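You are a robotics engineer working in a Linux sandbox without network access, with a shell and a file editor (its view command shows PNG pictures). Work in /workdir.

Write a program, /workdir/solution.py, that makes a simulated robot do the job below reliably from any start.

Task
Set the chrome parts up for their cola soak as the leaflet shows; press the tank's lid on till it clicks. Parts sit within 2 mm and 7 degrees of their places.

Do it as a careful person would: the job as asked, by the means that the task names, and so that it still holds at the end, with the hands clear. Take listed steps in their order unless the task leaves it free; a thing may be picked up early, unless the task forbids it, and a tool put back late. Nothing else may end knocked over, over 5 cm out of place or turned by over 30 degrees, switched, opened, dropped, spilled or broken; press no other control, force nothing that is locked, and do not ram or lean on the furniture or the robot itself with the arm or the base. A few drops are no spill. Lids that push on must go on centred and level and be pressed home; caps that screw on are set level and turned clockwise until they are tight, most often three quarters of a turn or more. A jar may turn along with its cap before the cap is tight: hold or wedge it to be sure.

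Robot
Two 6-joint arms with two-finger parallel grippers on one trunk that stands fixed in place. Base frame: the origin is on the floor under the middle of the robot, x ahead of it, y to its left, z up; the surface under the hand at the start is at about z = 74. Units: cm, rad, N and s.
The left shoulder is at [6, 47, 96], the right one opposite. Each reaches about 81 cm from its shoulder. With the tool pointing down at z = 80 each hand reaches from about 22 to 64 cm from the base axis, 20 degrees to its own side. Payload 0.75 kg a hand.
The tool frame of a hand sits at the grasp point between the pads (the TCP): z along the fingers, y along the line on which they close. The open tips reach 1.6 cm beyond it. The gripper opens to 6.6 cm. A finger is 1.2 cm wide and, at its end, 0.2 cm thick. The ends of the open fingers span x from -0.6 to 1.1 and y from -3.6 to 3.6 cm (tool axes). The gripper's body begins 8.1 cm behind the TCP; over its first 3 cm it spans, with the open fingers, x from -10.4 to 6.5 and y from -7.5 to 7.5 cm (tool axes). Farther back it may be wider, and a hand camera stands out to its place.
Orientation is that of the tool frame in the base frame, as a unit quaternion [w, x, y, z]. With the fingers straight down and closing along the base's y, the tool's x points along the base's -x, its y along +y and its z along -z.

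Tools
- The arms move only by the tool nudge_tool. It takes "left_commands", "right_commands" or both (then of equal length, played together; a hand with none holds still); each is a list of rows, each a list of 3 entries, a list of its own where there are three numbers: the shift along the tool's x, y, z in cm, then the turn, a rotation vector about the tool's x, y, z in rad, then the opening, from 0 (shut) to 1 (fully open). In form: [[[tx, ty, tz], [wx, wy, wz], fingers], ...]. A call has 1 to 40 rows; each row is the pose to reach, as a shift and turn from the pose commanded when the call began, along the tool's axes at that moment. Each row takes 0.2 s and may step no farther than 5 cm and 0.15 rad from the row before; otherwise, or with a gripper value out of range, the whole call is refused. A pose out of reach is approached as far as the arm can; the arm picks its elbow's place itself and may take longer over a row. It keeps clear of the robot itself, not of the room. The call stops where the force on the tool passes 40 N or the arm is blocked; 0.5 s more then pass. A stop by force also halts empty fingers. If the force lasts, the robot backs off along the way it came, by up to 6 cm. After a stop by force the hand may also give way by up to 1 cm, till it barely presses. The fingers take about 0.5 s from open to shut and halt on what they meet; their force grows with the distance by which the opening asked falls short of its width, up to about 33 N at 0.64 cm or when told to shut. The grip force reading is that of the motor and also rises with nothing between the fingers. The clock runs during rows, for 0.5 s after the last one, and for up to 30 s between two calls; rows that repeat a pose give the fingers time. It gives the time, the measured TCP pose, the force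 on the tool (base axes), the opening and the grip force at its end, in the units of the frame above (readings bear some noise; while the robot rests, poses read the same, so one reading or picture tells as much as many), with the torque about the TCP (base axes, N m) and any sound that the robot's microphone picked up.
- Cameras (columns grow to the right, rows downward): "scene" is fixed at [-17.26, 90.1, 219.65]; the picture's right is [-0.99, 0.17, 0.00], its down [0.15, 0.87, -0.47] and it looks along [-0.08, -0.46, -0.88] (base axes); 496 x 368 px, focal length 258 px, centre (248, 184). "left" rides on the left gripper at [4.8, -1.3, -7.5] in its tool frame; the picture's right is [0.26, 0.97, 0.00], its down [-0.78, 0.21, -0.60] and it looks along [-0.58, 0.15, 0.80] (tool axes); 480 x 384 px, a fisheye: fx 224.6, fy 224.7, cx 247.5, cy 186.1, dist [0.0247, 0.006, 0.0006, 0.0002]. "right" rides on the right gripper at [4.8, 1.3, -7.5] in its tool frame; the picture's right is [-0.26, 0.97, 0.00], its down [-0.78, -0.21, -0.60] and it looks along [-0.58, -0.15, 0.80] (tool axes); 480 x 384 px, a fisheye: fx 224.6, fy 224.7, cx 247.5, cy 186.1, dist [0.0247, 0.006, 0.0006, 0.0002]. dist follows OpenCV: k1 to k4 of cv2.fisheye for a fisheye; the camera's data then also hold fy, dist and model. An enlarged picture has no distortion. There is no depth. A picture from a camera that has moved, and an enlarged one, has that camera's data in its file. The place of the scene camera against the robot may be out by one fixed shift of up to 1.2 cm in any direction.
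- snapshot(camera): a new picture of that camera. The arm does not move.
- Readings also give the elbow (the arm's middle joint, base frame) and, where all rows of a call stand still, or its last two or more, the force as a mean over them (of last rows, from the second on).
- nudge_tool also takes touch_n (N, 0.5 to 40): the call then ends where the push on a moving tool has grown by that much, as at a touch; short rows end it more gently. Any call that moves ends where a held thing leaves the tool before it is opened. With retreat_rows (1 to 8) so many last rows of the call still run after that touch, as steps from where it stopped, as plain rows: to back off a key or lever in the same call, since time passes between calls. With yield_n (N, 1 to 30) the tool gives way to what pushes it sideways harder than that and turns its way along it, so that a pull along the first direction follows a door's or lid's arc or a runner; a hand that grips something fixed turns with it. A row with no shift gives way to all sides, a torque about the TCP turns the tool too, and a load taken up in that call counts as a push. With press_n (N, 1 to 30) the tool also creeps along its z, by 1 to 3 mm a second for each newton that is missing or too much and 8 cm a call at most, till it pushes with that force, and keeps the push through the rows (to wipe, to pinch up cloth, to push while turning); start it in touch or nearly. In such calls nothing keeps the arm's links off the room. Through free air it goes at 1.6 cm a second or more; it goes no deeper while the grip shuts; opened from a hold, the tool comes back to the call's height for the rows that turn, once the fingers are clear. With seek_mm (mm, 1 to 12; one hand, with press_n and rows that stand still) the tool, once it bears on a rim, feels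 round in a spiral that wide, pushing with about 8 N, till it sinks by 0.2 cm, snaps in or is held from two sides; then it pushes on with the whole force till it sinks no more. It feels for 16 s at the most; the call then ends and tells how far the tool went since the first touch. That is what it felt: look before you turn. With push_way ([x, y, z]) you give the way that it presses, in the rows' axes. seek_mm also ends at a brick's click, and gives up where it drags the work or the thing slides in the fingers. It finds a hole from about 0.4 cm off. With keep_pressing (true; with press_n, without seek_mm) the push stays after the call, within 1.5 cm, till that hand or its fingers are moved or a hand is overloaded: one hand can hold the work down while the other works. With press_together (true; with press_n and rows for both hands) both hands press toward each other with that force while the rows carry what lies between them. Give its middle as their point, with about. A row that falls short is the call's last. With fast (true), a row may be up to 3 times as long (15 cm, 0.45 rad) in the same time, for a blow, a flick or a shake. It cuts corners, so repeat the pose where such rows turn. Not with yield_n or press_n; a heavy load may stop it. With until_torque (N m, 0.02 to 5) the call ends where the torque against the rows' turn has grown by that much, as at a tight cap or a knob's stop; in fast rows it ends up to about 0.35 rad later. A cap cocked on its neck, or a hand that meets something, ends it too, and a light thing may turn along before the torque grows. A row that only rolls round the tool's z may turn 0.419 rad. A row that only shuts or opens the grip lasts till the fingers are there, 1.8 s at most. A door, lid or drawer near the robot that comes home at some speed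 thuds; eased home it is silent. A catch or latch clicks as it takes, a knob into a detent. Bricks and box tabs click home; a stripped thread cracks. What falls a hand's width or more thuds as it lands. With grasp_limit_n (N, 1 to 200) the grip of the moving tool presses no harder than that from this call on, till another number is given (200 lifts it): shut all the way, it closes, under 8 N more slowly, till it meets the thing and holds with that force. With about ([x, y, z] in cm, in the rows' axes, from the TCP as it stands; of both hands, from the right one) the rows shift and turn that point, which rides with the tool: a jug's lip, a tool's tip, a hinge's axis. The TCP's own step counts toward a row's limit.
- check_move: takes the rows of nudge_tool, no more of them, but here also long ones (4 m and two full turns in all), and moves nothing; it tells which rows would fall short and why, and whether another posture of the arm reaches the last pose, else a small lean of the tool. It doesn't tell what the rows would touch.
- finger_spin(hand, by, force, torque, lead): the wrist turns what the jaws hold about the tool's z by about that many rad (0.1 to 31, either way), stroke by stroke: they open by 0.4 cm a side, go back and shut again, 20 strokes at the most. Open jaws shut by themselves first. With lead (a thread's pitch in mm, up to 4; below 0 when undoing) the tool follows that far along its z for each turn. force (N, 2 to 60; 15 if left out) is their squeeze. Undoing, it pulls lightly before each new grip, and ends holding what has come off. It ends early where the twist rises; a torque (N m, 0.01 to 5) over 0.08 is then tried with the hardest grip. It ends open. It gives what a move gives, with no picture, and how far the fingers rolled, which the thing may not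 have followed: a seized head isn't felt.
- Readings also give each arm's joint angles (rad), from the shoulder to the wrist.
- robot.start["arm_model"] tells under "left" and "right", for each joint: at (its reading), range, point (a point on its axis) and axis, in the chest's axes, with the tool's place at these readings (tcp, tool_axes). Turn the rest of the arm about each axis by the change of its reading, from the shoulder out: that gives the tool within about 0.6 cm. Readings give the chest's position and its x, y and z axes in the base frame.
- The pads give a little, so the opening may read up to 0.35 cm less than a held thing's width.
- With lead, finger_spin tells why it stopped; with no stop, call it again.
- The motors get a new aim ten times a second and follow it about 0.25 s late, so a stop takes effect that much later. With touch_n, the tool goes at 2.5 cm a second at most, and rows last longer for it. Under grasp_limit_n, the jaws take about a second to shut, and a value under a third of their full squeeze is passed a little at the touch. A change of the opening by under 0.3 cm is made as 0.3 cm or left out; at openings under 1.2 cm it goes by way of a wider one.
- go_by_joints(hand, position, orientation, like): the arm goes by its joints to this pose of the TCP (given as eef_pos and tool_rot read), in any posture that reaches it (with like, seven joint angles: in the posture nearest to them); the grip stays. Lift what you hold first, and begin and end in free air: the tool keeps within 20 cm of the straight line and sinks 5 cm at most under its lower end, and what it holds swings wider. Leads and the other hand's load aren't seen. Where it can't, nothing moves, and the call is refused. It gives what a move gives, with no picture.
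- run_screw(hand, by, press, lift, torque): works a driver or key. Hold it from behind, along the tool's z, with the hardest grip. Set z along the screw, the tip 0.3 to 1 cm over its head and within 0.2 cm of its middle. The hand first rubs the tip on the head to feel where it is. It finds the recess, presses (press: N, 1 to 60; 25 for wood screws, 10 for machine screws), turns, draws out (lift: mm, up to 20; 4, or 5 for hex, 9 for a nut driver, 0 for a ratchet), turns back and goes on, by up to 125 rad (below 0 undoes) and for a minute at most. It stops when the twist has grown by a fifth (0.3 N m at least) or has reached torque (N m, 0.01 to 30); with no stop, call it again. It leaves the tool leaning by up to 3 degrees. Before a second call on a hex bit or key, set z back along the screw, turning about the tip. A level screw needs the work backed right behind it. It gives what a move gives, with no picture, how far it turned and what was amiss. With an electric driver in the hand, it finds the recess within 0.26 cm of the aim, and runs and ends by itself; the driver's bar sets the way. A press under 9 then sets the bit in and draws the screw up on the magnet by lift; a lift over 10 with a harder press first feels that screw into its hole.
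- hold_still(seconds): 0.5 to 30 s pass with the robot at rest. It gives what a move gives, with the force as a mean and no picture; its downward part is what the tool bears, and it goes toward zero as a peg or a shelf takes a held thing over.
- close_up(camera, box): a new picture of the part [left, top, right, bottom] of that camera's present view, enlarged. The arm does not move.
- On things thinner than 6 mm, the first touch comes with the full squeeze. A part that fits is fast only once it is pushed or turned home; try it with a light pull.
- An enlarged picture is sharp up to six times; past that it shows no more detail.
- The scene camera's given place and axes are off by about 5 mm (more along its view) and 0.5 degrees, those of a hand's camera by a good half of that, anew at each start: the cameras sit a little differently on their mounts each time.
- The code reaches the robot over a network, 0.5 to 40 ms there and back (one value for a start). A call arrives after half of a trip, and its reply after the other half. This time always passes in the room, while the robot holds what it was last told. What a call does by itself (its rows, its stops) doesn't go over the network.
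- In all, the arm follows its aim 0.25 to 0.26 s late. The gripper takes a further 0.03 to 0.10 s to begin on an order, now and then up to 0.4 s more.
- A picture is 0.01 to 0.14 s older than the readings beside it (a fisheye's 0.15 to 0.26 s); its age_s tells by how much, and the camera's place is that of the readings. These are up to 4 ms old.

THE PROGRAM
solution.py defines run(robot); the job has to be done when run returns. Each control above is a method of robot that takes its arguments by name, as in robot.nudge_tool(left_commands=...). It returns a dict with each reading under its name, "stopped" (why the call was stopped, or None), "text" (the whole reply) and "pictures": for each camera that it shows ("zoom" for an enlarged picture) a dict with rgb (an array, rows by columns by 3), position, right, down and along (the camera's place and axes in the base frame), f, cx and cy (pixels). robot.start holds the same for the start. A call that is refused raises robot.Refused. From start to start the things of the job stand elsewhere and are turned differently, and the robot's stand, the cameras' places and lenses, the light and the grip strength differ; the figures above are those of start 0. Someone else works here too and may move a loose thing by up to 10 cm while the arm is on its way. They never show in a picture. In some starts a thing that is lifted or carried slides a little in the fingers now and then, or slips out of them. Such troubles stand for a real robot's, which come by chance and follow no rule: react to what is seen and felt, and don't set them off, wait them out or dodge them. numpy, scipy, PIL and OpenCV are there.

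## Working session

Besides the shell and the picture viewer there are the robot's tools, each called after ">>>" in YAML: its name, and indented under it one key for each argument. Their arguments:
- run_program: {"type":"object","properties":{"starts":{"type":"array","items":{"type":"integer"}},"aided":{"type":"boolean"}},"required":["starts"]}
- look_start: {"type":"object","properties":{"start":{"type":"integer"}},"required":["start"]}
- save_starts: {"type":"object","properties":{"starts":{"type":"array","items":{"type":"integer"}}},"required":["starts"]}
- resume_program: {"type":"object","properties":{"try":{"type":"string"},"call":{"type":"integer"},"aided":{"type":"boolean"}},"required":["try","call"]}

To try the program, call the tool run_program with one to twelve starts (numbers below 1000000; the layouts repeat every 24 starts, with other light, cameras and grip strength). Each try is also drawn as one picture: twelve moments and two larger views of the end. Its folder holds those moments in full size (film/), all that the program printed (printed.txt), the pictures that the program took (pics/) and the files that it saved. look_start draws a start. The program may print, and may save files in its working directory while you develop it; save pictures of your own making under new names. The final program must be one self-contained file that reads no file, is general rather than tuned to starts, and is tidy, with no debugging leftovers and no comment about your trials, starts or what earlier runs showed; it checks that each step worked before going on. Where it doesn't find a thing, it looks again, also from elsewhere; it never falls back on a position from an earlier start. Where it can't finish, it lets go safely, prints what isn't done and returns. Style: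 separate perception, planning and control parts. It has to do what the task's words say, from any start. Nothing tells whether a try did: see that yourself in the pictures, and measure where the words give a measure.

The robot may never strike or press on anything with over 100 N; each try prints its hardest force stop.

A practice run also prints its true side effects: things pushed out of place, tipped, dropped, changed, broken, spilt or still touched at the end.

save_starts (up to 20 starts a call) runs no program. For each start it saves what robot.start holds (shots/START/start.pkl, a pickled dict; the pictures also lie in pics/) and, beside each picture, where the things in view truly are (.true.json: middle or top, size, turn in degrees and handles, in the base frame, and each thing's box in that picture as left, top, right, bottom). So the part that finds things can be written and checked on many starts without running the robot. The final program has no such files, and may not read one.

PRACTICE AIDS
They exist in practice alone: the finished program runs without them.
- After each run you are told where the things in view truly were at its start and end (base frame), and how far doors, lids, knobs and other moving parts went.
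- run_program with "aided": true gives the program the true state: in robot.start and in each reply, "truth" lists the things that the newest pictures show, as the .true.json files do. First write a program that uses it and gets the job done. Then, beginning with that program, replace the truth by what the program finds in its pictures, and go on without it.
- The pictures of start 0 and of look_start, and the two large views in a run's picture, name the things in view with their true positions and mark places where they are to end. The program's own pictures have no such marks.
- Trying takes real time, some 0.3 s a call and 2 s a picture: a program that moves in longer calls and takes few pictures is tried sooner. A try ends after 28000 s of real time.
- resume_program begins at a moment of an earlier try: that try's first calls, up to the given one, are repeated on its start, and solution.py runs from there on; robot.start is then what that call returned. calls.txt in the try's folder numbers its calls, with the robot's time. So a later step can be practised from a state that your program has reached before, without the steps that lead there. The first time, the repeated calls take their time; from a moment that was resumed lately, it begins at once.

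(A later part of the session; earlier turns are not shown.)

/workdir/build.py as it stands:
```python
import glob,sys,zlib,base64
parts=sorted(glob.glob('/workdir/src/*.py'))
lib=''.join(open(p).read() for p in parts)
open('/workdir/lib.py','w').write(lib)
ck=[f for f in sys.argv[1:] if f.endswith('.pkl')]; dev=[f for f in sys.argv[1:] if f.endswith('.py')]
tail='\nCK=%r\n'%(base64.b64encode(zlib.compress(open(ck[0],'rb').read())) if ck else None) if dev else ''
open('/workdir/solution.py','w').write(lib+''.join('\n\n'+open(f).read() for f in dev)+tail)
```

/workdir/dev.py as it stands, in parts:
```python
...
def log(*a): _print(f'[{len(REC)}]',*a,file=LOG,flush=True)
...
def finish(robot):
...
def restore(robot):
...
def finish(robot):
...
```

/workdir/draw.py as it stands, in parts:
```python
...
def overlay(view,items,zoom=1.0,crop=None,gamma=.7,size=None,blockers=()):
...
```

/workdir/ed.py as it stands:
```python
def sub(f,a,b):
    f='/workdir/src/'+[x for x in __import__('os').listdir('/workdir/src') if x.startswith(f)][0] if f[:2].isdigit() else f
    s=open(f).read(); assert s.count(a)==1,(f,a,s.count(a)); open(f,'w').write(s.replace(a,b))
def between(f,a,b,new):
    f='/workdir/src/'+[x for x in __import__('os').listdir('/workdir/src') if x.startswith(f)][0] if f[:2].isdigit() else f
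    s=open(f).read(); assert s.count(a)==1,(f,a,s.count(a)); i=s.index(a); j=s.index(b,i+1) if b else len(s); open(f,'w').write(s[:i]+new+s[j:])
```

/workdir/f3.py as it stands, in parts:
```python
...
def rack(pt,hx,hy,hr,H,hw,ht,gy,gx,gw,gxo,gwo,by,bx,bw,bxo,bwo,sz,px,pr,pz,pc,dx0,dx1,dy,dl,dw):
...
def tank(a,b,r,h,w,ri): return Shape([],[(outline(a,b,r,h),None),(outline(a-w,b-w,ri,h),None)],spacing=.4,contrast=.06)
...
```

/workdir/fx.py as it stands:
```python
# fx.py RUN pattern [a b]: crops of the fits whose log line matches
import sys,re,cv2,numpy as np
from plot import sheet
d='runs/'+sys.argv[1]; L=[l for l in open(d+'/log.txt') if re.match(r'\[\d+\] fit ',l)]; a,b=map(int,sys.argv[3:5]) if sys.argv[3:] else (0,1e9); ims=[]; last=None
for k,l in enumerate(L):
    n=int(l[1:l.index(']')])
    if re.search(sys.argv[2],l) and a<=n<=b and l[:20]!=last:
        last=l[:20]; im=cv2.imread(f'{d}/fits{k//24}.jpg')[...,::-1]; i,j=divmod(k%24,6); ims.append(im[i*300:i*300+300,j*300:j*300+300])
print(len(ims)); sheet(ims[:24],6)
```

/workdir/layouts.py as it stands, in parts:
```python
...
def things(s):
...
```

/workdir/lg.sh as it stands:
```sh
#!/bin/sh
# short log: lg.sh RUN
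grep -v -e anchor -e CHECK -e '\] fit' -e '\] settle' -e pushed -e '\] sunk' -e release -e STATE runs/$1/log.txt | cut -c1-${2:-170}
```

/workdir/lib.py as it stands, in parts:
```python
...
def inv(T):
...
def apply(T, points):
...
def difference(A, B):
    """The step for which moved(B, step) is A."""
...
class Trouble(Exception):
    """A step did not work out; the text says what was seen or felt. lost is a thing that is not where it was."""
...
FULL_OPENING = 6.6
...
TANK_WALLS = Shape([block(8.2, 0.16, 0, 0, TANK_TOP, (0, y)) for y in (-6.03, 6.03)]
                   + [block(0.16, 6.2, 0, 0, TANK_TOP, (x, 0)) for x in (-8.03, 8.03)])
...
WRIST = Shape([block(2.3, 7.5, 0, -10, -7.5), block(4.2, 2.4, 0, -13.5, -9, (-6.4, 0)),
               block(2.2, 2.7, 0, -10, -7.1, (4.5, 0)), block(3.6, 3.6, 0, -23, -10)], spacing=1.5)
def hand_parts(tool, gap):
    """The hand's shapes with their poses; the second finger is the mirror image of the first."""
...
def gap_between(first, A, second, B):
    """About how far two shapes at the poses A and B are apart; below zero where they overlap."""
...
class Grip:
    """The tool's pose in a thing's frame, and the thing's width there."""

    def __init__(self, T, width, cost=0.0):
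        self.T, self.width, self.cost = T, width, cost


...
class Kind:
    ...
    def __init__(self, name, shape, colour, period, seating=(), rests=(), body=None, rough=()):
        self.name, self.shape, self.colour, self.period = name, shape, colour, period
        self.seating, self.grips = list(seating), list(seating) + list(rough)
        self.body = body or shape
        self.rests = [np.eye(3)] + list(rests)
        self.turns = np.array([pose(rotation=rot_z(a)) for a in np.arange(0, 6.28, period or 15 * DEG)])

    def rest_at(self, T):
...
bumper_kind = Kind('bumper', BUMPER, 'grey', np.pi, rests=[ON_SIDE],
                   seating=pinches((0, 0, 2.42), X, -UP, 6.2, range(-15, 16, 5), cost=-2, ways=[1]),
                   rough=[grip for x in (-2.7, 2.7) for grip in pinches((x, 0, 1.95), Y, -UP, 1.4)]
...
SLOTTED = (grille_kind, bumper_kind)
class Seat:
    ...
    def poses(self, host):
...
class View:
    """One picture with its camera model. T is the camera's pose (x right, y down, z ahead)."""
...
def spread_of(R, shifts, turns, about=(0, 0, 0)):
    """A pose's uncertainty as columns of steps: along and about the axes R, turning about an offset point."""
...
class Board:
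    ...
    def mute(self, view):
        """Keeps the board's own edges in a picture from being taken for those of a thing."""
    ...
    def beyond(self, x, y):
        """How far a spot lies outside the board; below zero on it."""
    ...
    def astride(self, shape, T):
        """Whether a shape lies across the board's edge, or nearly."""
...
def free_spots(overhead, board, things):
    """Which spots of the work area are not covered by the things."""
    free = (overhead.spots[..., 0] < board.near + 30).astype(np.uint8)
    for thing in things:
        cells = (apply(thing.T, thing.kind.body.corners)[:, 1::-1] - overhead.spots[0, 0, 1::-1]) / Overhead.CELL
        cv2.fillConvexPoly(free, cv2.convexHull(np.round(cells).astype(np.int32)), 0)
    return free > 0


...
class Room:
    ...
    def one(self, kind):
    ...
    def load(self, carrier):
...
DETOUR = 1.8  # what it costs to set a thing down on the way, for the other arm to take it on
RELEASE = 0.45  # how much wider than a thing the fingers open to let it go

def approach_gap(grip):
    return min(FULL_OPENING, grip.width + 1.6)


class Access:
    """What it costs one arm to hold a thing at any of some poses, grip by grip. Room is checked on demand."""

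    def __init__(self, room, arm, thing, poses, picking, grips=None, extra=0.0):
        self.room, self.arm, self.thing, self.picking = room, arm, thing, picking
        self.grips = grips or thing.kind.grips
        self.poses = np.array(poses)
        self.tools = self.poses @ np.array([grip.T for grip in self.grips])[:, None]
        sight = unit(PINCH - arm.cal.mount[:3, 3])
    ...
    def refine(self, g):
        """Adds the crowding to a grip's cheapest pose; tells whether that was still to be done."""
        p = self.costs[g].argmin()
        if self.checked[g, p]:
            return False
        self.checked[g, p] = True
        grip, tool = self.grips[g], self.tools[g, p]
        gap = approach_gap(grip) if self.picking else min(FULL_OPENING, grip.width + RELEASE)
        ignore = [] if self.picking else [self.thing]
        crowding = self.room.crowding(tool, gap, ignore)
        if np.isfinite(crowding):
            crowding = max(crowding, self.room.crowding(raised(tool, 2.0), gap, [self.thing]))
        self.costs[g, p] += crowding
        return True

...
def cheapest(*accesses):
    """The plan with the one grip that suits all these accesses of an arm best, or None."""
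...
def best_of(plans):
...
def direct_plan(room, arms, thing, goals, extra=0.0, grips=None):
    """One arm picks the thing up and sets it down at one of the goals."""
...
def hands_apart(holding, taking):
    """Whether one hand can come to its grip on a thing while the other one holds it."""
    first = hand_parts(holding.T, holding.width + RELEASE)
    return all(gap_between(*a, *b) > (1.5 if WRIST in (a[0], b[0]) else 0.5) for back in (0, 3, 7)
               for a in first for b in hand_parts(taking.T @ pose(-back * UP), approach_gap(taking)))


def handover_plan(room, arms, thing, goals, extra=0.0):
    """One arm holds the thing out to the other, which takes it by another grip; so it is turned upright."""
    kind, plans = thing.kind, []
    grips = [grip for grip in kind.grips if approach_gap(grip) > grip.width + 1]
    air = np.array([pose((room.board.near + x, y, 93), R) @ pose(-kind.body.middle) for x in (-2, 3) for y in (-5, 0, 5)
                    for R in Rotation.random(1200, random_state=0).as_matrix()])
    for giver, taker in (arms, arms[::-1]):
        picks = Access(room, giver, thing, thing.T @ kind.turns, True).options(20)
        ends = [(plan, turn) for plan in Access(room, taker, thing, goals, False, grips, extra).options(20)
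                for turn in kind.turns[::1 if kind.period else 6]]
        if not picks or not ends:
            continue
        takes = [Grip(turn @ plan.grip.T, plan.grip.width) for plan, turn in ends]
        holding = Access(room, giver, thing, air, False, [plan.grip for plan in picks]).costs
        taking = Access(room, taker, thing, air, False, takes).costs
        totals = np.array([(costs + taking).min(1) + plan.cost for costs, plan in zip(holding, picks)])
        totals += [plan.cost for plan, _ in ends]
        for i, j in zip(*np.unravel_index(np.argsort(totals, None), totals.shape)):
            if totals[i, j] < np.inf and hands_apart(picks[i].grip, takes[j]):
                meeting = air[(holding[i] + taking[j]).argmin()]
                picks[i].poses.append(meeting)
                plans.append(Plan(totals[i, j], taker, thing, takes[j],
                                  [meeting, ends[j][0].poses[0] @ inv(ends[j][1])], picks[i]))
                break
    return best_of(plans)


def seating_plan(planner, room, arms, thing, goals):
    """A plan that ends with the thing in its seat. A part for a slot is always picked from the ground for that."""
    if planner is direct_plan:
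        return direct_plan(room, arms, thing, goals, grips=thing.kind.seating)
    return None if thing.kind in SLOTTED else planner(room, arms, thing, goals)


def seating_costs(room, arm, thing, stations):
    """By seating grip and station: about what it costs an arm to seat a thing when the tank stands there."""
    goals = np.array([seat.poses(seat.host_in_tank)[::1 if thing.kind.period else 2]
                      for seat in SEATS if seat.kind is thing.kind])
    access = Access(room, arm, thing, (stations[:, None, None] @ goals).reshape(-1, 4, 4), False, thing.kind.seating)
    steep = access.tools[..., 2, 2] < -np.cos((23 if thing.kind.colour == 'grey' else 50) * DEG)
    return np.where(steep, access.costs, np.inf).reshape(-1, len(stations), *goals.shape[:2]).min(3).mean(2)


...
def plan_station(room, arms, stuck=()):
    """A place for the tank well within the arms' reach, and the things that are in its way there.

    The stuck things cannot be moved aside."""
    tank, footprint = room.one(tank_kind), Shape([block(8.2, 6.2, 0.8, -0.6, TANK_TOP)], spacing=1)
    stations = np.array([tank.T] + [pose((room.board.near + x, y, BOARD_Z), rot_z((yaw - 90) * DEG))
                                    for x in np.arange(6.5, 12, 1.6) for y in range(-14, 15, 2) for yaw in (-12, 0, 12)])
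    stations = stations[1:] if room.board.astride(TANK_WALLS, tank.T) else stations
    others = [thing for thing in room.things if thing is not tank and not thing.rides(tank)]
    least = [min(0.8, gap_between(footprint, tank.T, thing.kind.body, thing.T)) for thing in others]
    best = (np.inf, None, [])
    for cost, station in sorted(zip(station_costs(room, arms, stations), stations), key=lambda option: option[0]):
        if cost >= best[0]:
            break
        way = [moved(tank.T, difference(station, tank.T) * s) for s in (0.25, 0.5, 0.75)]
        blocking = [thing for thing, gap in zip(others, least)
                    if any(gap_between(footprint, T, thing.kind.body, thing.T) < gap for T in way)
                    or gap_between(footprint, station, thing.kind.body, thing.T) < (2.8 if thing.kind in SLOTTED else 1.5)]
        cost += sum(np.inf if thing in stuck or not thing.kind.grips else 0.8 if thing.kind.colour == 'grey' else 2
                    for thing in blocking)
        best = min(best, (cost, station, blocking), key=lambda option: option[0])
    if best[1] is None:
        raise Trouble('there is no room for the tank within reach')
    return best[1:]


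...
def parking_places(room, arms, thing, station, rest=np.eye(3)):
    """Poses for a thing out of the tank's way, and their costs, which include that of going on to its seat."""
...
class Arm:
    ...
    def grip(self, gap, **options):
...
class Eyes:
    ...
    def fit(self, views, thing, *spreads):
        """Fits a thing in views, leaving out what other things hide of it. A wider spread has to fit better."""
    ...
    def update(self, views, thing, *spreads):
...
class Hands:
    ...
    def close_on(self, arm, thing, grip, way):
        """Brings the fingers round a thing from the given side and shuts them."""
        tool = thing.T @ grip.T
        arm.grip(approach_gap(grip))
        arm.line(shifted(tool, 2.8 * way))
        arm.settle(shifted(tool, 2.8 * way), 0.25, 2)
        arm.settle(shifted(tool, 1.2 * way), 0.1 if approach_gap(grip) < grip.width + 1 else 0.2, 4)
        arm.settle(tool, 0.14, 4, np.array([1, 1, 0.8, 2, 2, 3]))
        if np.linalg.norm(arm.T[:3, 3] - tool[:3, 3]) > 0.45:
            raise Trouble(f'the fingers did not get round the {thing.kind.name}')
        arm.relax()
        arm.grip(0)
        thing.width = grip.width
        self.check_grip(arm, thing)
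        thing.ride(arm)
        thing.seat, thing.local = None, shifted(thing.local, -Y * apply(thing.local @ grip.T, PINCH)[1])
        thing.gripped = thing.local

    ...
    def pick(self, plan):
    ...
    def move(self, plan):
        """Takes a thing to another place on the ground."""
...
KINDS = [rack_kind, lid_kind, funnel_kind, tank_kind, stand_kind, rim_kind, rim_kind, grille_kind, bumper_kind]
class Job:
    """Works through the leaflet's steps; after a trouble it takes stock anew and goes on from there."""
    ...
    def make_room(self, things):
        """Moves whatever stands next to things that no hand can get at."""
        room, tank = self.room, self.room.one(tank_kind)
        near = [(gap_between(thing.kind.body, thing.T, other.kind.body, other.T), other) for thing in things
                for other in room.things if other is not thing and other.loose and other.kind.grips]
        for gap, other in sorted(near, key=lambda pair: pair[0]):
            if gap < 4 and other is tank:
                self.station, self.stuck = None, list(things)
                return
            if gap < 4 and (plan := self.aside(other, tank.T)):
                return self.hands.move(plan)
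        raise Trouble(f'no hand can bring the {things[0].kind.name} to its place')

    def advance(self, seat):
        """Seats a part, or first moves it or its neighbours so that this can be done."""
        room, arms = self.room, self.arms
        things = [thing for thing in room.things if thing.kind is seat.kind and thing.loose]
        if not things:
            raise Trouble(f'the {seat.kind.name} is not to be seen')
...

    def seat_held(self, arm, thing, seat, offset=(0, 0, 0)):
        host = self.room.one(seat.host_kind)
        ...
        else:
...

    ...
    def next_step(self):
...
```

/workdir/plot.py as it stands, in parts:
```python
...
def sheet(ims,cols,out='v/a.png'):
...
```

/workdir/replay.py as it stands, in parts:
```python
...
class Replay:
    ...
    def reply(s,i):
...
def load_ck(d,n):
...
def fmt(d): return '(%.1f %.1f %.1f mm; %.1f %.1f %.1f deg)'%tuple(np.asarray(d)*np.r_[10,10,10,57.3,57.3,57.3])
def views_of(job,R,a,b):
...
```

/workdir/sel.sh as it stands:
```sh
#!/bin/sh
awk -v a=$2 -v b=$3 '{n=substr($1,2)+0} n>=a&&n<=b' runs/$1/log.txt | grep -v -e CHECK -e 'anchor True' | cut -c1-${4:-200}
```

```bash
cd /workdir && cat > e5.py <<'EOF'
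from ed import *
sub('65',"stations[1:] if room.board.astride(TANK_WALLS, tank.T) else stations","stations[1:] if room.board.beyond(*tank.T[:2, 3]) > -5 else stations")
sub('25',"range(-15, 16, 5), cost=-2, ways=[1])","range(-15, 16, 5), ways=[1])")
sub('25','''        self.seating, self.grips = list(seating), list(seating) + list(rough)
        self.body = body or shape
''','''        self.body = body or shape
        self.seating = [grip for grip in seating if grip.clears(self.body)]
        self.grips = self.seating + [grip for grip in rough if grip.clears(self.body)]
''')
sub('25','''    """The tool's pose in a thing's frame, and the thing's width there."""

    def __init__(self, T, width, cost=0.0):
        self.T, self.width, self.cost = T, width, cost
''','''    """The tool's pose in a thing's frame, the thing's width there, and the opening with which the fingers come."""

    def __init__(self, T, width, cost=0.0):
        self.T, self.width, self.cost = T, width, cost
        self.gap = min(FULL_OPENING, width + 1.6)

    def clears(self, body):
        return all(gap_between(shape, T, body, np.eye(4)) > (0.8 if shape is WRIST else 0.02)
                   for shape, T in hand_parts(self.T, self.gap))
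''')
between('65','def approach_gap','class Access','')
sub('65','''        gap = approach_gap(grip) if self.picking else min(FULL_OPENING, grip.width + RELEASE)
        ignore = [] if self.picking else [self.thing]
        crowding = self.room.crowding(tool, gap, ignore)
''','''        gap = grip.gap if self.picking else min(grip.gap, grip.width + RELEASE)
        crowding = self.room.crowding(tool, gap, [self.thing])
''')
sub('65','approach_gap(taking)','taking.gap')
sub('65','approach_gap(grip) > grip.width + 1','grip.gap > grip.width + 1')
sub('80','arm.grip(approach_gap(grip))','arm.grip(grip.gap)')
sub('80','approach_gap(grip) < grip.width + 1','grip.gap < grip.width + 1')
between('65','def seating_plan','def seating_costs','''def seating_plan(room, arms, things, seat):
    """The next move of one of the things toward the seat, and whether it gets there or is a detour; or None."""
    kind, goals = seat.kind, seat.poses(room.one(seat.host_kind).T)
    ideal = best_of(cheapest(Access(room, arm, things[0], goals, False, kind.seating)) for arm in arms)
    for planner in (direct_plan, handover_plan) if ideal else ():
        if planner is direct_plan:
            plan = best_of(direct_plan(room, arms, thing, goals, grips=kind.seating) for thing in things)
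        else:
            plan = best_of(handover_plan(room, arms, thing, goals) for thing in things if kind not in SLOTTED)
        if plan and (plan.cost < ideal.cost + DETOUR + 0.8 or plan.thing.detours):
            return plan, True
        detour = best_of(planner(room, arms, thing, *parking_places(room, arms, thing, room.one(tank_kind).T))
                         for thing in things if thing.detours < 3)
        if plan or detour:
            arrives = plan and not (detour and detour.cost + DETOUR < plan.cost)
            return (plan, True) if arrives else (detour, False)
    return None, False


''')
between('90','        room, arms = self.room, self.arms\n        things = [thing for thing in room.things if thing.kind is seat.kind','    def seat_held','''        things = [thing for thing in self.room.things if thing.kind is seat.kind and thing.loose]
        if not things:
            raise Trouble(f'the {seat.kind.name} is not to be seen')
        plan, arrives = seating_plan(self.room, self.arms, things, seat)
        if plan is None:
            self.make_room(things)
        elif arrives:
            self.hands.pick(plan)
            self.seat_held(plan.arm, plan.thing, seat)
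        else:
            plan.thing.detours += 1
            self.hands.move(plan)

''')
sub('90','''        near = [(gap_between(''','''        for thing in things:
            thing.detours = 0
        near = [(gap_between(''')
EOF
python3 e5.py && python3 build.py && python3 -c "
import time;t=time.time()
from lib import *
print(time.time()-t,[(k.name,len(k.seating),len(k.grips)) for k in set(KINDS)])"; (python3 p1.py 0 1 2 3 4 5 6 7 8 9 10 11 > /tmp/a.txt 2>&1 &  python3 p1.py 12 13 14 15 16 17 18 19 20 21 22 23 > /tmp/b.txt 2>&1; wait; cat /tmp/a.txt /tmp/b.txt | cut -c1-300)
```

```text
0.9486565589904785 [('funnel', 64, 64), ('grille', 26, 78), ('lid', 312, 312), ('funnel stand', 0, 0), ('tank', 0, 164), ('rack', 52, 52), ('bumper', 3, 105), ('rim', 64, 64)]
0 st(44,8,12) | rac l1.6 rim l0.5 rim l0.6 gri l0.3 >bum r0.9(33,-2) bum l0.4 lid r2.5 fun r1.2 5s
1 st(44,4,-12) | rac l0.9 rim l0.6 rim l0.7 gri l1.3 >bum r1.1(29,-5) bum l0.6 lid r1.2 fun r0.6 5s
2 >rim l0.9(41,18) >bum l0.9(31,8) st(44,4,12) | >rac l3.2(59,15) rac l2.4 rim l0.5 rim l0.8 gri l0.6 bum l0.4 lid r1.0 fun l0.3 6s
3 >fun l1.0(31,8) >rac l2.4(31,28) st(44,10,12) | rac l0.3 rim l0.5 rim l0.5 >gri r1.1(33,-5) gri l0.5 >bum r1.1(29,-5) bum l0.4 lid r3.1 fun l0.2 7s
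4 >gri l0.6(49,20) >bum r0.9(33,0) st(44,4,0) | rac l0.4 rim l0.5 rim l0.8 gri l0.7 bum l0.3 lid r0.7 fun r0.6 6s
5 >gri l0.9(43,18) st(44,4,0) | rac l1.2 rim l0.5 rim l0.8 gri l0.7 >bum r1.2(33,-2) bum l0.5 lid r1.3 fun r1.2 6s
6 >rim l0.9(45,20) >bum l1.3(29,8) st(44,4,0) | rac l0.4 rim l0.5 rim l0.8 gri l0.7 bum l0.3 lid r1.5 fun r0.6 5s
7 st(48,8,12) | rac l0.4 rim l0.5 rim l2.3 gri l0.4 >bum r1.2(31,-2) bum l0.3 lid r1.9 fun l0.2 5s
8 >bum r0.9(33,-12) >gri r1.1(43,-32) st(44,-6,12) | rac l1.1 >rim l1.4(31,8) rim r0.5 >rim l2.1(31,10) rim r1.4 gri r0.5 bum r0.2 lid r0.2 fun r0.2 9s
9 >fun l0.8(41,20) >gri r1.3(31,-5) st(44,4,-12) | rac l2.6 rim l0.6 rim l0.7 gri l0.9 >bum l3.3(handover r [41. -6. 92.])(29,-5) bum l0.6 lid r0.6 fun l0.2 9s
10 >rac l1.1(31,22) >fun l1.1(45,20) st(44,4,-12) | rac l0.2 rim l0.6 rim l1.1 gri l1.3 >bum r1.2(29,-5) bum l0.6 lid r1.6 fun l0.2 7s
11 >gri l0.8(39,20) >rim r1.4(31,5) st(44,4,0) | rac l1.1 rim l0.5 rim l0.8 gri l0.7 >bum r1.0(33,-2) bum l0.5 lid r1.3 fun r0.6 6s
12 >gri l0.6(45,20) >bum l0.9(31,2) >rac l2.8(59,18) st(44,4,12) | rac l1.1 rim l0.5 rim l0.7 gri l0.6 bum l0.4 lid r1.5 fun r1.6 6s
13 >gri r0.9(33,-10) >rim r1.1(29,0) st(44,-6,12) | rac l1.2 rim r0.5 >rim l1.5(31,8) rim r0.5 gri r0.5 >bum l2.0(29,2) bum r0.2 lid r0.2 fun r0.2 7s
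14 >gri l1.2(43,18) >bum r1.3(33,-8) st(44,0,12) | rac l1.0 rim l0.9 rim l2.0 gri l1.3 bum r1.3 lid r0.5 fun r0.4 6s
15 >gri l0.8(43,22) st(44,10,0) | rac l0.2 rim l0.5 rim l0.6 gri l0.3 >bum r1.1(31,-2) bum l0.3 lid r2.8 fun l0.3 6s
16 >gri l0.9(31,12) >rim r1.1(35,-2) >rac l4.0(59,20) st(44,10,12) | rac l1.2 rim l0.5 rim l0.6 gri l0.3 >bum r1.3(29,-5) bum l0.4 lid r1.6 fun l0.8 6s
17 >bum l1.0(31,5) st(48,6,-12) | rac l0.6 rim l0.8 rim l1.1 gri l3.4 bum l0.3 lid r2.3 fun l0.3 4s
18 >gri r1.2(39,-22) >rim r1.4(31,-8) st(44,2,-12) | rac l2.2 rim l0.9 rim r1.1 gri r1.6 bum l0.5 lid r1.0 fun l0.3 6s
19 >rim l0.7(41,20) st(44,6,12) | rac l2.6 rim l0.5 rim l0.8 gri l0.3 bum l0.5 lid r1.0 fun l0.2 4s
20 >gri l0.8(45,20) >rim r1.5(31,5) st(44,2,12) | rac l0.2 rim l0.7 rim l1.1 gri l0.8 bum l1.3 lid r0.6 fun r0.5 6s
21 >gri l0.6(39,25) >rac l1.9(29,18) st(44,8,-12) | rac l0.3 rim l0.5 rim l0.5 gri l0.3 >bum r1.3(29,-5) bum l0.4 lid r2.4 fun r1.2 6s
22 >bum l1.0(39,28) st(44,6,0) | rac l0.3 rim l0.5 rim l0.5 gri l0.3 bum l0.3 lid r1.7 fun r1.4 4s
23 >gri r1.0(31,-10) >rim r1.2(27,-2) st(44,-8,-12) | rac r1.5 rim r0.5 >rim l1.4(31,8) rim r0.5 gri r0.3 bum r0.2 lid r0.2 fun r0.2 6s
```

```bash
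cd /workdir && cat > t_c.py <<'EOF'
_os=Job.open_seats
def open_seats(self): return [s for s in _os(self) if s.kind is not funnel_kind]
Job.open_seats=open_seats
EOF
cat > lidlog.sh <<'EOF'
#!/bin/sh
sed -n '/\] close_lid/,/\] release/p' runs/$1/log.txt | grep -v -e anchor -e CHECK | awk '!(/lid held/ && prev ~ /lid held/){print} {prev=$0}' | cut -c1-170
EOF
chmod +x lidlog.sh; ls runs/027_start2/ck511.pkl runs/026_start22/ck468.pkl; python3 build.py dev.py t_a.py t_c.py runs/027_start2/ck511.pkl
```

```text
runs/026_start22/ck468.pkl
runs/027_start2/ck511.pkl
```

>>> resume_program:
  try: "027_start2"
  call: 511

```text
start 2: the program ran to its end; ended at 688 s after 47 calls; force stops 0; side effects: none; picture: runs/028_start2/film.png
truly, at the start (base frame, cm): yellow soak rack middle [61.8, 17.7, 76.9], turned 178.0 degrees; large chrome rim middle [41.0, 27.3, 75.5], turned 54.0 degrees; large chrome rim middle [45.1, 6.3, 75.5], turned 105.0 degrees; large chrome grille middle [50.3, 22.8, 76.1], turned 93.0 degrees; long chrome bumper middle [35.8, 4.6, 75.8], turned -141.0 degrees; small red funnel middle [35.1, -4.9, 76.5], turned 63.0 degrees; blue tank lid middle [60.9, -29.5, 76.0], turned 72.0 degrees; wooden funnel stand middle [45.3, -25.5, 75.6], turned -90.0 degrees; glass soak tank middle [57.8, -4.0, 77.7], turned -90.0 degrees; shipping label middle [45.5, -48.0, 81.5], turned -90.0 degrees
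truly, at the end (base frame, cm): yellow soak rack middle [45.6, 2.9, 77.4], turned -82.0 degrees; large chrome rim middle [46.3, -1.8, 76.4], turned 170.0 degrees; large chrome rim middle [45.0, 7.5, 76.4], turned -116.0 degrees; large chrome grille middle [49.2, 3.4, 77.0], turned -82.0 degrees; long chrome bumper middle [42.1, 2.4, 76.8], turned -82.0 degrees; small red funnel middle [35.1, -4.9, 76.5], turned 63.0 degrees; blue tank lid middle [45.7, 2.9, 81.4], turned 98.0 degrees; shipping label middle [45.5, -48.0, 81.5], turned -90.0 degrees; wooden funnel stand middle [45.3, -25.5, 75.6], turned -90.0 degrees; label feeder middle [48.1, -48.0, 77.7], turned -90.0 degrees; teal club t-shirt middle [50.4, 49.1, 78.1], its own corners (two of the hem, then the upper outer ends) [[36.9, 53.5, 74.2], [50.5, 50.9, 74.1], [41.9, 41.5, 74.3], [43.5, 57.0, 74.1]], the middle of its top edge [64.4, 48.2, 74.9], 13% lying open; brown carton left wall middle [28.0, -64.0, 74.8], turned to 2.0 degrees (shut 90.0, open 0.0); brown carton left bottom flap middle [19.5, -64.0, 74.8], turned to 0.0 degrees (shut 90.0, open 0.0); brown carton left top flap middle [36.5, -64.0, 74.8], turned to 0.0 degrees (shut 90.0, open 0.0); brown carton middle [28.0, -67.5, 74.2], turned -90.0 degrees; blue rim set box middle [48.0, -62.5, 75.5], turned -90.0 degrees
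truly, parts that move: brown carton left wall turns from 90 (shut) to 0 (open) degrees: 2 at the start, 2 to 2 on the way, 2 at the end; brown carton left bottom flap turns from 90 (shut) to 0 (open) degrees: 0 at the start, 0 to 0 on the way, 0 at the end; brown carton left top flap turns from 90 (shut) to 0 (open) degrees: 0 at the start, 0 to 0 on the way, 0 at the end; brown carton front bottom flap turns from 90 (shut) to 0 (open) degrees: 0 at the start, 0 to 0 on the way, 0 at the end; brown carton front top flap turns from 90 (shut) to 0 (open) degrees: 0 at the start, 0 to 0 on the way, 0 at the end
```

```bash
cd /workdir; ./lidlog.sh $(ls runs | tail -1)
```

```text
[511] close_lid right lid lid
[516] fit lid held q0.64 seen 80 (1.0 -0.1 0.3 mm; -0.0 -0.6 -0.5 deg)
[517] fit rack q0.36 seen 59 (-0.2 -0.2 -0.0 mm; 0.0 0.1 0.0 deg)
[519] settle 2 0.09 (-0.6 0.1 1.2 mm; -0.1 -0.3 0.2 deg)
[524] settle 4 0.11 (-1.0 -0.2 -1.1 mm; 0.0 0.0 0.2 deg)
[526] fit lid held q0.60 seen 80 (0.2 -0.5 0.0 mm; -0.3 -0.1 -0.5 deg)
[527] fit rack q0.38 seen 61 (0.1 -0.0 -0.3 mm; -0.0 0.0 0.0 deg)
[529] settle 2 0.05 (-0.3 0.3 -0.4 mm; -0.0 -0.3 -0.1 deg)
[530] pushed (0.3 0.7 1.6 mm; 0.3 -0.1 0.0 deg) at [44.63  2.45 83.85] [-0.4 -0.9  1.5]
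[531] pushed (1.4 -0.7 -0.2 mm; -0.0 -0.2 0.1 deg) at [44.46  2.64 83.69] [-1.6 -2.2  0.1]
[532] pushed (4.3 -3.7 -0.6 mm; -0.3 -0.1 -0.2 deg) at [44.38  2.69 83.62] [-1.2 -3.8  0.1]
[533] pushed (4.3 -4.0 -0.6 mm; -0.4 -0.1 -0.1 deg) at [44.32  2.67 83.63] [ 3.7  2.6 -2.6]
[534] pushed (5.1 -3.7 0.9 mm; 0.1 -0.1 -0.2 deg) at [44.31  2.71 83.6 ] [ 0.6 -2.   0.8]
[535] pushed (4.5 -3.5 0.5 mm; -0.1 0.1 -0.0 deg) at [44.22  2.76 83.38] [ 0.2 -3.3  1.4]
[536] pushed (5.2 -3.8 0.9 mm; -0.1 -0.0 0.0 deg) at [44.21  2.77 83.23] [-0.8 -2.5  0.4]
[537] pushed (3.9 -3.3 -0.5 mm; -0.2 0.1 -0.1 deg) at [44.12  2.8  82.91] [-0.7 -2.6  1.5]
[540] sunk 0.15 0.4 0.1 2.0 | 0.4 0.1 1.7 p2.6 F4 | 0.4 0.1 1.5 p5.2 F6
[542] fit lid held q0.64 seen 80 (0.3 -0.5 -0.0 mm; -0.2 -0.4 -0.7 deg)
[543] fit rack q0.43 seen 63 (0.1 0.1 -0.1 mm; 0.0 0.0 -0.0 deg)
[543] height lid 0.25 (0.2 0.7 1.8 mm; -0.3 -0.2 -0.2 deg)
[548] TEXT heard: snap
[548] pressed 0.1 0.7 1.9 p6.0 F8 | 0.2 0.9 1.7 p10.0 F11 | 0.1 1.0 1.7 p14.0 F14 | 0.1 1.0 1.4 p18.0 F16 | -0.2 0.6 0.3 p22.0 F21
[548] release right lid tank
```

```bash
cd /workdir && ls runs/026_start4/ck*.pkl | sed 's/.*ck//;s/.pkl//' | sort -n | tr '\n' ' '; ./lg.sh 026_start4 | tail -12; cat > t_d.py <<'EOF'
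def run(robot):
    robot=Rec(robot)
    try:
        job=restore(robot); job.load_checked=False
        for _ in range(4):
            if job.open_seats()[0].kind is lid_kind and job.load_checked: break
            job.next_step()
    finally: finish(robot)
EOF
```

```text
0 156 206 346 370 383 413 423 462 472 512 524 562 703 739 773 792 831 862 995 1005 1138 1148 1281 1291 1424 1434 [862] take_stock
[995] STOCK ack(45.2 4.7 77.3 -86/0) nel(37.0 -16.5 76.8 0/0) ank(45.2 4.7 77.6 -86/0) rim(44.9 9.4 76.4 -101/0) lle(48.8 4.9 76.9 94/0) rim(45.5 -0.0 76.4 94/0) and(37.0
[995] check_load
[1005] take_stock
[1138] STOCK ack(45.3 4.7 77.4 -86/0) nel(37.0 -16.5 76.8 0/0) ank(45.3 4.7 77.6 -86/0) rim(44.9 9.4 76.4 -101/0) lle(48.8 4.9 77.0 94/0) rim(45.6 0.0 76.4 94/0) and(37.0
[1138] check_load
[1148] take_stock
[1281] STOCK ack(45.2 4.7 77.4 -86/0) nel(37.0 -16.5 76.8 0/0) ank(45.3 4.7 77.6 -86/0) rim(44.9 9.4 76.4 -101/0) lle(48.8 4.9 77.0 94/0) rim(45.5 0.0 76.4 94/0) and(37.0
[1281] check_load
[1291] take_stock
[1424] STOCK ack(45.2 4.7 77.4 -86/0) nel(37.0 -16.5 76.8 0/0) ank(45.3 4.7 77.6 -86/0) rim(44.9 9.4 76.4 -101/0) lle(48.8 4.9 77.0 94/0) rim(45.6 0.0 76.4 94/0) and(37.0
[1424] check_load
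```

```bash
cd /workdir && python3 build.py dev.py t_a.py t_d.py runs/026_start4/ck773.pkl
```

```text
(no output)
```

>>> resume_program:
  try: "026_start4"
  call: 773

```text
start 4: the program ran to its end; ended at 1132 s after 65 calls; force stops 0; side effects: none; picture: runs/029_start4/film.png
truly, at the start (base frame, cm): yellow soak rack middle [59.3, 23.5, 76.9], turned -90.0 degrees; large chrome rim middle [50.7, 35.1, 75.5], turned -15.0 degrees; large chrome rim middle [42.4, 20.4, 75.5], turned 116.0 degrees; large chrome grille middle [41.6, 13.6, 76.1], turned 14.0 degrees; long chrome bumper middle [35.9, -2.2, 75.8], turned -153.0 degrees; small red funnel middle [36.6, -16.3, 76.5], turned 47.0 degrees; blue tank lid middle [58.0, -24.4, 76.0], turned -4.0 degrees; wooden funnel stand middle [45.3, -20.5, 75.6], turned -90.0 degrees; shipping label middle [45.5, -43.0, 81.5], turned -90.0 degrees; glass soak tank middle [57.8, 1.0, 77.7], turned -90.0 degrees; label feeder middle [48.1, -43.0, 77.7], turned -90.0 degrees
truly, at the end (base frame, cm): yellow soak rack middle [45.0, 4.7, 77.4], turned -86.0 degrees; large chrome rim middle [45.3, 0.0, 76.4], turned 83.0 degrees; large chrome rim middle [44.7, 9.3, 76.4], turned 46.0 degrees; large chrome grille middle [48.6, 4.9, 77.0], turned -86.0 degrees; long chrome bumper middle [41.4, 4.4, 76.8], turned 94.0 degrees; small red funnel middle [36.6, -16.3, 76.5], turned 47.0 degrees; blue tank lid middle [58.0, -24.4, 76.0], turned -4.0 degrees; glass soak tank middle [44.9, 4.8, 77.7], turned -86.0 degrees; wooden funnel stand middle [45.3, -20.5, 75.6], turned -90.0 degrees; green project board middle [64.8, 1.0, 74.3], turned -90.0 degrees; chrome soak leaflet middle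 [80.9, 1.0, 87.9], turned -90.0 degrees; teal club t-shirt middle [50.5, 54.1, 78.1], its own corners (two of the hem, then the upper outer ends) [[36.9, 58.5, 74.2], [50.5, 55.9, 74.1], [41.9, 46.4, 74.3], [43.5, 62.0, 74.1]], the middle of its top edge [64.4, 53.2, 74.9], 13% lying open; label feeder middle [48.1, -43.0, 77.7], turned -90.0 degrees
truly, parts that move: brown carton left wall turns from 90 (shut) to 0 (open) degrees: 2 at the start, 2 to 2 on the way, 2 at the end; brown carton left bottom flap turns from 90 (shut) to 0 (open) degrees: 0 at the start, 0 to 0 on the way, 0 at the end; brown carton left top flap turns from 90 (shut) to 0 (open) degrees: 0 at the start, 0 to 0 on the way, 0 at the end; brown carton front bottom flap turns from 90 (shut) to 0 (open) degrees: 0 at the start, 0 to 0 on the way, 0 at the end; brown carton front top flap turns from 90 (shut) to 0 (open) degrees: 0 at the start, 0 to 0 on the way, 0 at the end
```

```bash
cd /workdir; R=$(ls runs | tail -1); ./sel.sh $R 0 2000 150 | grep -v -e 'fit rim' -e 'height rim' -e settle; python3 fx.py $R 'bumper|grille'
```

```text
[773] check_load
[784] fit tank q0.63 seen 194 (-1.1 0.5 0.2 mm; -0.1 0.4 0.6 deg)
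[784] fit rack q0.64 seen 291 (1.4 -0.5 0.2 mm; 0.2 -0.1 -0.5 deg)
[784] fit grille q0.56 seen 38 (-0.6 -0.2 0.0 mm; 0.1 0.4 0.2 deg)
[784] fit grille q0.58 seen 38 (-1.5 -0.1 0.2 mm; -0.0 2.1 0.1 deg)
[784] fit bumper q0.39 seen 70 (2.2 0.1 0.0 mm; -0.4 -0.1 1.2 deg)
[784] fit bumper q0.51 seen 71 (-0.8 -0.9 2.5 mm; -4.0 7.2 0.2 deg)
[784] height grille 0.04 (0.2 -0.7 0.1 mm; -2.0 0.3 -180.0 deg)
[784] height bumper 0.70 (-1.8 -1.5 2.7 mm; -4.0 7.5 -0.2 deg)
[784] STATE ack(0.20 0.15 0.61 0/0) nel(0.00 0.00 0.20 0/0) rim(-4.69 -0.00 0.40 -15/0) lle(0.07 3.61 0.41 -180/0) rim(4.73 -0.00 0.40 180/0)
[784] pick left bumper 0.5 tilt 5
[790] fit bumper q0.46 seen 37 (-0.3 -0.1 -0.0 mm; -0.0 -0.1 0.4 deg)
[790] fit bumper q0.46 seen 37 (-0.3 -0.0 -0.0 mm; -0.0 -0.1 0.4 deg)
[800] insert left bumper bumper 
[807] fit bumper held q0.69 seen 32 (1.2 -0.1 0.9 mm; -0.0 -5.1 0.1 deg)
[807] fit bumper held q0.70 seen 32 (1.3 -0.2 0.9 mm; -0.0 -5.7 0.1 deg)
[807] fit rack q0.60 seen 98 (-0.1 -0.1 0.6 mm; -0.0 -0.3 0.0 deg)
[818] sunk 0.01 -0.1 -0.1 7.6 | 0.3 -0.4 6.8 p2.6 F5 | -1.4 1.5 3.3 p0.6 F1 | -0.4 0.5 1.4 | -0.4 0.5 0.5 | -0.4 0.4 0.4 | -0.2 0.3 0.1 p2.6 F10
[821] fit bumper held q0.55 seen 20 (-0.4 -0.3 -0.0 mm; -0.5 0.3 0.2 deg)
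[821] fit bumper held q0.55 seen 20 (-1.0 -0.3 -0.2 mm; -0.6 1.6 0.1 deg)
[821] fit rack q0.64 seen 104 (-0.5 0.4 0.6 mm; -0.0 -0.4 0.1 deg)
[821] height bumper 0.06 (-0.8 0.2 0.4 mm; -0.2 0.5 -0.1 deg)
[821] release left bumper rack
[826] STATE ack(0.17 0.08 0.56 0/0) nel(0.00 0.00 0.20 0/0) rim(-4.69 -0.00 0.40 -15/0) lle(0.07 3.61 0.41 -180/0) rim(4.73 -0.00 0.40 180/0) per(0.00
[826] check_load
[838] fit tank q0.69 seen 196 (-0.0 -0.2 -0.0 mm; -0.2 -0.1 -0.0 deg)
[838] fit rack q0.65 seen 319 (0.1 0.1 0.4 mm; 0.2 0.3 0.0 deg)
[838] fit grille q0.51 seen 37 (0.1 0.1 -0.2 mm; -0.1 0.1 -0.2 deg)
[838] fit grille q0.54 seen 37 (0.0 -0.1 -1.0 mm; -0.7 0.6 -0.3 deg)
[838] fit bumper q0.37 seen 74 (-0.0 0.4 -0.0 mm; 0.1 0.6 0.5 deg)
[838] fit bumper q0.52 seen 73 (-2.3 0.0 -1.4 mm; -0.8 8.6 -0.1 deg)
[838] height grille 0.02 (0.3 -0.5 -0.1 mm; 1.1 -0.5 179.8 deg)
[838] height bumper -0.02 (-2.3 0.0 -1.4 mm; -0.8 8.6 -0.1 deg)
[838] STATE ack(0.16 0.09 0.60 0/0) nel(0.00 0.00 0.20 0/0) rim(-4.69 0.01 0.42 -15/0) lle(0.06 3.62 0.39 180/1) rim(4.72 0.00 0.42 180/1) per(-0.02 -
7
```

View /workdir/v/a.png

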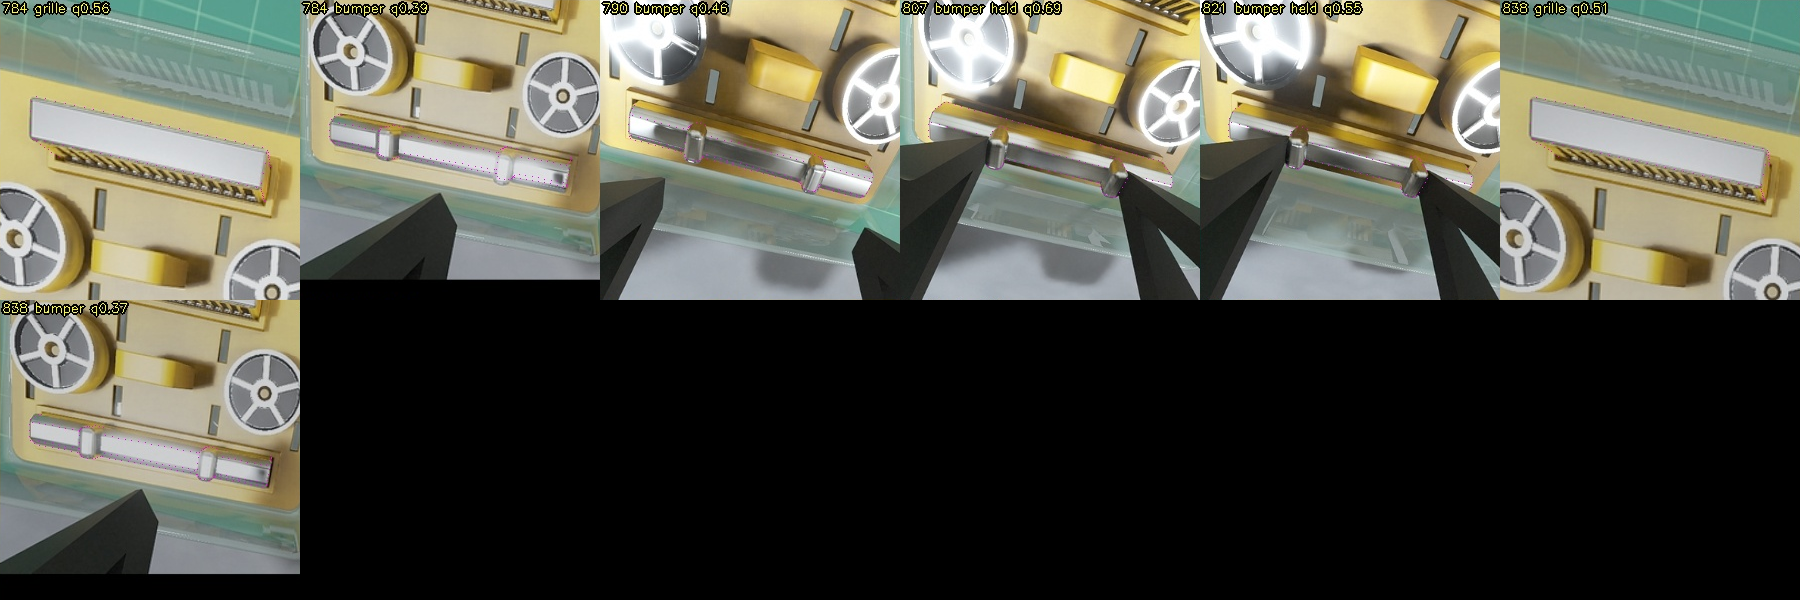

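```bash
cd /workdir && cat replay.py q2.py; grep -n "check_load" runs/027_start*/log.txt runs/029*/log.txt | cut -d: -f1,3
```

```text
from draw import *
import pickle,glob,re,time,lib
from layouts import things
class End(Exception): pass
Arm.heard=""
class Replay:
    class Refused(Exception): pass
    def __init__(s,d):
        s.d=d; D=pickle.load(open(d+'/rec.pkl','rb')); s.rec=D['rec']; s.start=D['start']; s.i=0
        s.files=sorted(glob.glob(d+'/pics/*.png')); s.files=[f for f in s.files if not f.split('/')[-1].startswith('000')]
        s.files.sort(key=lambda f:int(f.split('/')[-1].split('_')[0])); s.pic={}; k=0
        for i,(n,_,r) in enumerate(s.rec):
            if r and r.get('pictures'): s.pic[i]=s.files[k] if k<len(s.files) else None; k+=1
    def reply(s,i):
        r=dict(s.rec[i][2])
        if i in s.pic: r['pictures']={c:dict(p,rgb=np.ascontiguousarray(cv2.imread(s.pic[i])[...,::-1])) for c,p in r['pictures'].items()}
        return r
    def __getattr__(s,n):
        def f(**k):
            while s.i<len(s.rec) and s.rec[s.i][0]!=n: s.i+=1
            if s.i>=len(s.rec): raise End
            s.i+=1
            if s.rec[s.i-1][2] is None: raise s.Refused()
            return s.reply(s.i-1)
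        return f
def first_survey(d):
    R=Replay(d); arms=[Arm(R,x) for x in('left','right')]; shots={a:[] for a in arms}; seen=[]
    for i,(n,k,r) in enumerate(R.rec):
        if n=='snapshot':
            a=arms[k['camera']=='right']
            if len(seen)==14 or (seen and seen[-1]=='right' and a.side=='left'): break
            a.read(R.rec[i-1][2]); shots[a].append(Shot(R.reply(i)['pictures'][a.side],a.q,a.opening)); seen.append(a.side)
    origin,views=calibrate(arms,shots); B=Board(views,origin); [B.mute(v) for v in views]
    tr=[t for t in things(int(re.search(r'start(\d+)',d)[1])%24) if 'size' in t]; yc=[t for t in tr if t['name'].endswith('tank')][0]['centre'][1]
    return arms,B,views,tr,wrap(origin-[39.8,yc],10)
def load_ck(d,n):
    "the job at a checkpoint, with a Replay as its robot"
    R=Replay(d); names=dict(vars(lib),robot=R)
    class U(pickle.Unpickler):
        def persistent_load(s,k): return names[k] if isinstance(k,str) else names[k[0]][k[1]]
    _,_,job=U(open(f'{d}/ck{n}.pkl','rb')).load(); R.i=n; return job,R
def fmt(d): return '(%.1f %.1f %.1f mm; %.1f %.1f %.1f deg)'%tuple(np.asarray(d)*np.r_[10,10,10,57.3,57.3,57.3])
def views_of(job,R,a,b):
    "yields (call,arm,view) for each snapshot"
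    for i in range(a,b):
        n,k,r=R.rec[i]
        if r and 'left_joint angles' in r and n not in('snapshot','close_up'):
            for x in job.arms: x.read(r)
        if n=='snapshot':
            arm=job.arms[k['camera']=='right']; shot=Shot(R.reply(i)['pictures'][arm.side],arm.q,arm.opening); c=arm.cal.camera(arm.q); ok=anchor(arm.cal,shot,job.room.board.origin); v=shot.view(arm.cal); job.room.board.mute(v); v.ok=ok; v.fix=difference(v.T,c); yield i+1,arm,v
from replay import *
import sys
def fit_cases(run,pat,a=0,b=1e9):
    R=Replay('runs/'+run); out=[]; last=None
    for f in pickle.load(open(f'runs/{run}/fits.pkl','rb')):
        if re.fullmatch(pat,f['name']) and a<=f['n']<=b and f['n']!=last:
            last=f['n']; n=f['n']-1
            while R.rec[n][0]!=('close_up' if f['zoom'] else 'snapshot'): n-=1
            p=list(R.reply(n)['pictures'].values())[0]; v=View(p,f['cam']); v.blockers=[(getattr(lib,s),T,m) for s,T,m in f['blockers']]
            out.append(dict(f,views=[v],run=run,opening=R.rec[n][2]))
    return out
if __name__=='__main__':
    ims=[]
    for run in sorted(glob.glob('runs/026*')):
        run=run[5:]
        for c in fit_cases(run,'bumper')[:40:4][:3]:
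            ims.append(label(overlay(c['views'][0],[],crop=(apply(c['T'],(0,0,1.3)),6.5),size=480),f"{run} {c['n']}"))
    sheet(ims[:16],4)
runs/027_start2/log.txt:[210] check_load
runs/027_start2/log.txt:[271] check_load
runs/027_start2/log.txt:[327] check_load
runs/027_start2/log.txt:[386] check_load
runs/027_start2/log.txt:[444] check_load
runs/027_start2/log.txt:[487] check_load
runs/027_start6/log.txt:[203] check_load
runs/027_start6/log.txt:[262] check_load
runs/027_start6/log.txt:[317] check_load
runs/027_start6/log.txt:[375] check_load
runs/027_start6/log.txt:[481] check_load
runs/027_start6/log.txt:[573] check_load
runs/027_start6/log.txt:[795] check_load
runs/027_start6/log.txt:[1019] check_load
runs/029_start4/log.txt:[773] check_load
runs/029_start4/log.txt:[826] check_load
```

```bash
cd /workdir && cat > q11.py <<'EOF'
from replay import *
import sys,os
def two_views(run,n):
    f=f'v/tv_{run}_{n}.pkl'
    job,R=load_ck('runs/'+run,n)
    views,closer=[],[]
    for i,arm,v in views_of(job,R,n,n+14):
        z=View(R.reply(i)['pictures']['zoom'],v.T) if R.rec[i][0]=='close_up' else v
        z.blockers=v.blockers; job.room.board.mute(z); views.append(v); closer.append(z)
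        if len(views)==2: break
    return job,views,closer
CASES=[('027_start2',444),('027_start2',487),('027_start6',481),('029_start4',773),('029_start4',826)]
if __name__=='__main__':
  for run,n in CASES:
    if not os.path.exists(f'runs/{run}/ck{n}.pkl'): os.system(f'cp runs/026_start4/ck{n}.pkl runs/{run}/')
    job,views,closer=two_views(run,n); room=job.room; tank,rack=room.one(tank_kind),room.one(rack_kind); E=job.eyes
    E.update(views, tank, spread_of(np.eye(3), (0.2, 0.2, 0.04), (0.4, 0.4, 1)))
    E.update(closer, rack, spread_of(np.eye(3), (0.2, 0.2, 0.08), (0.6, 0.6, 1.2)))
    print(run,n,'baseline %.1f'%np.linalg.norm(views[0].T[:3,3]-views[1].T[:3,3]))
    for part in room.load(rack):
        if part.kind is rim_kind: continue
        part.local=part.seat.local.copy(); G=part.T; R=rack.T[:3,:3]
        for sp in (spread_of(R,(.1,.1,.05),(1,1,2)),spread_of(R,(.2,.1,.4),(.7,3,1))):
            f=E.fit(closer,part,sp); T=inv(G)@f.T; print('  ',part.kind.name,'%.2f'%f.quality,fmt(difference(T,np.eye(4))),'h %.2f'%((apply(T,part.kind.body.corners)-part.kind.body.corners)[:,2].max()))
EOF
python3 build.py; sed -i 's/s.files.sort(key/s.off=0; s.files.sort(key/' replay.py; python3 q11.py
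```

```text
027_start2 444 baseline 6.1
   grille 0.64 (-0.1 0.3 -0.1 mm; -0.8 -0.2 0.1 deg) h 0.01
   grille 0.64 (0.0 0.5 -0.2 mm; -0.4 -0.5 -0.1 deg) h 0.01
   bumper 0.49 (-0.4 -0.1 -0.3 mm; -0.9 -0.3 0.1 deg) h 0.01
   bumper 0.50 (-0.5 0.2 -1.1 mm; -0.2 -1.8 0.0 deg) h 0.07
027_start2 487 baseline 22.8
   grille 0.53 (0.1 0.3 0.1 mm; -0.2 0.2 -0.1 deg) h 0.03
   grille 0.52 (0.0 0.2 0.4 mm; -0.0 0.2 -0.1 deg) h 0.05
   bumper 0.43 (-0.2 0.0 -0.4 mm; -0.4 0.3 0.3 deg) h -0.00
   bumper 0.45 (0.1 0.3 -1.1 mm; 0.0 -0.0 0.2 deg) h -0.11
027_start6 481 baseline 19.3
   grille 0.38 (0.7 0.2 -0.1 mm; 0.4 -0.3 0.7 deg) h 0.02
   grille 0.39 (1.1 0.3 -0.5 mm; 0.1 -0.8 0.3 deg) h 0.00
   bumper 0.43 (-0.8 0.3 0.6 mm; -1.0 -0.2 0.2 deg) h 0.08
   bumper 0.47 (-1.5 0.2 3.0 mm; -0.7 1.3 0.3 deg) h 0.43Traceback (most recent call last):
  File "/workdir/q11.py", line 17, in <module>
    E.update(views, tank, spread_of(np.eye(3), (0.2, 0.2, 0.04), (0.4, 0.4, 1)))
    ~~~~~~~~^^^^^^^^^^^^^^^^^^^^^^^^^^^^^^^^^^^^^^^^^^^^^^^^^^^^^^^^^^^^^^^^^^^^
  File "/workdir/lib.py", line 1731, in update
    raise Trouble(f'the {thing.kind.name} does not show where it should be', thing)
lib.Trouble: the tank does not show where it should be
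```

```bash
cd /workdir && ls runs/029_start4/pics | head -30 | tr '\n' ' '; cat > q12.py <<'EOF'
from q11 import *
ims=[]
for run,n in CASES[1:3]:
    job,views,closer=two_views(run,n); room=job.room; tank,rack=room.one(tank_kind),room.one(rack_kind); E=job.eyes
    E.update(views, tank, spread_of(np.eye(3), (0.2, 0.2, 0.04), (0.4, 0.4, 1)))
    E.update(closer, rack, spread_of(np.eye(3), (0.2, 0.2, 0.08), (0.6, 0.6, 1.2)))
    part=room.one(bumper_kind); part.local=part.seat.local.copy()
    for v in closer:
        print(v.T[:3,3]-rack.T[:3,3])
        ims.append(overlay(v,[],crop=(part.middle,6.5),size=700))
sheet(ims,2)
EOF
python3 q12.py
```

```text
826_zoom.json 826_zoom.png 830_left.json 830_left.png 831_zoom.json 831_zoom.png 836_right.json 836_right.png 837_zoom.json 837_zoom.png 843_left.json 843_left.png 844_zoom.json 844_zoom.png 860_left.json 860_left.png 861_zoom.json 861_zoom.png 874_left.json 874_left.png 875_zoom.json 875_zoom.png 885_left.json 885_left.png 886_zoom.json 886_zoom.png 891_right.json 891_right.png 892_zoom.json 892_zoom.png [-9.28 14.39 22.57]
[ 0.85 -5.8  19.61]
[-9.43 14.83 22.46]
[-0.8  -2.47 22.72]
```

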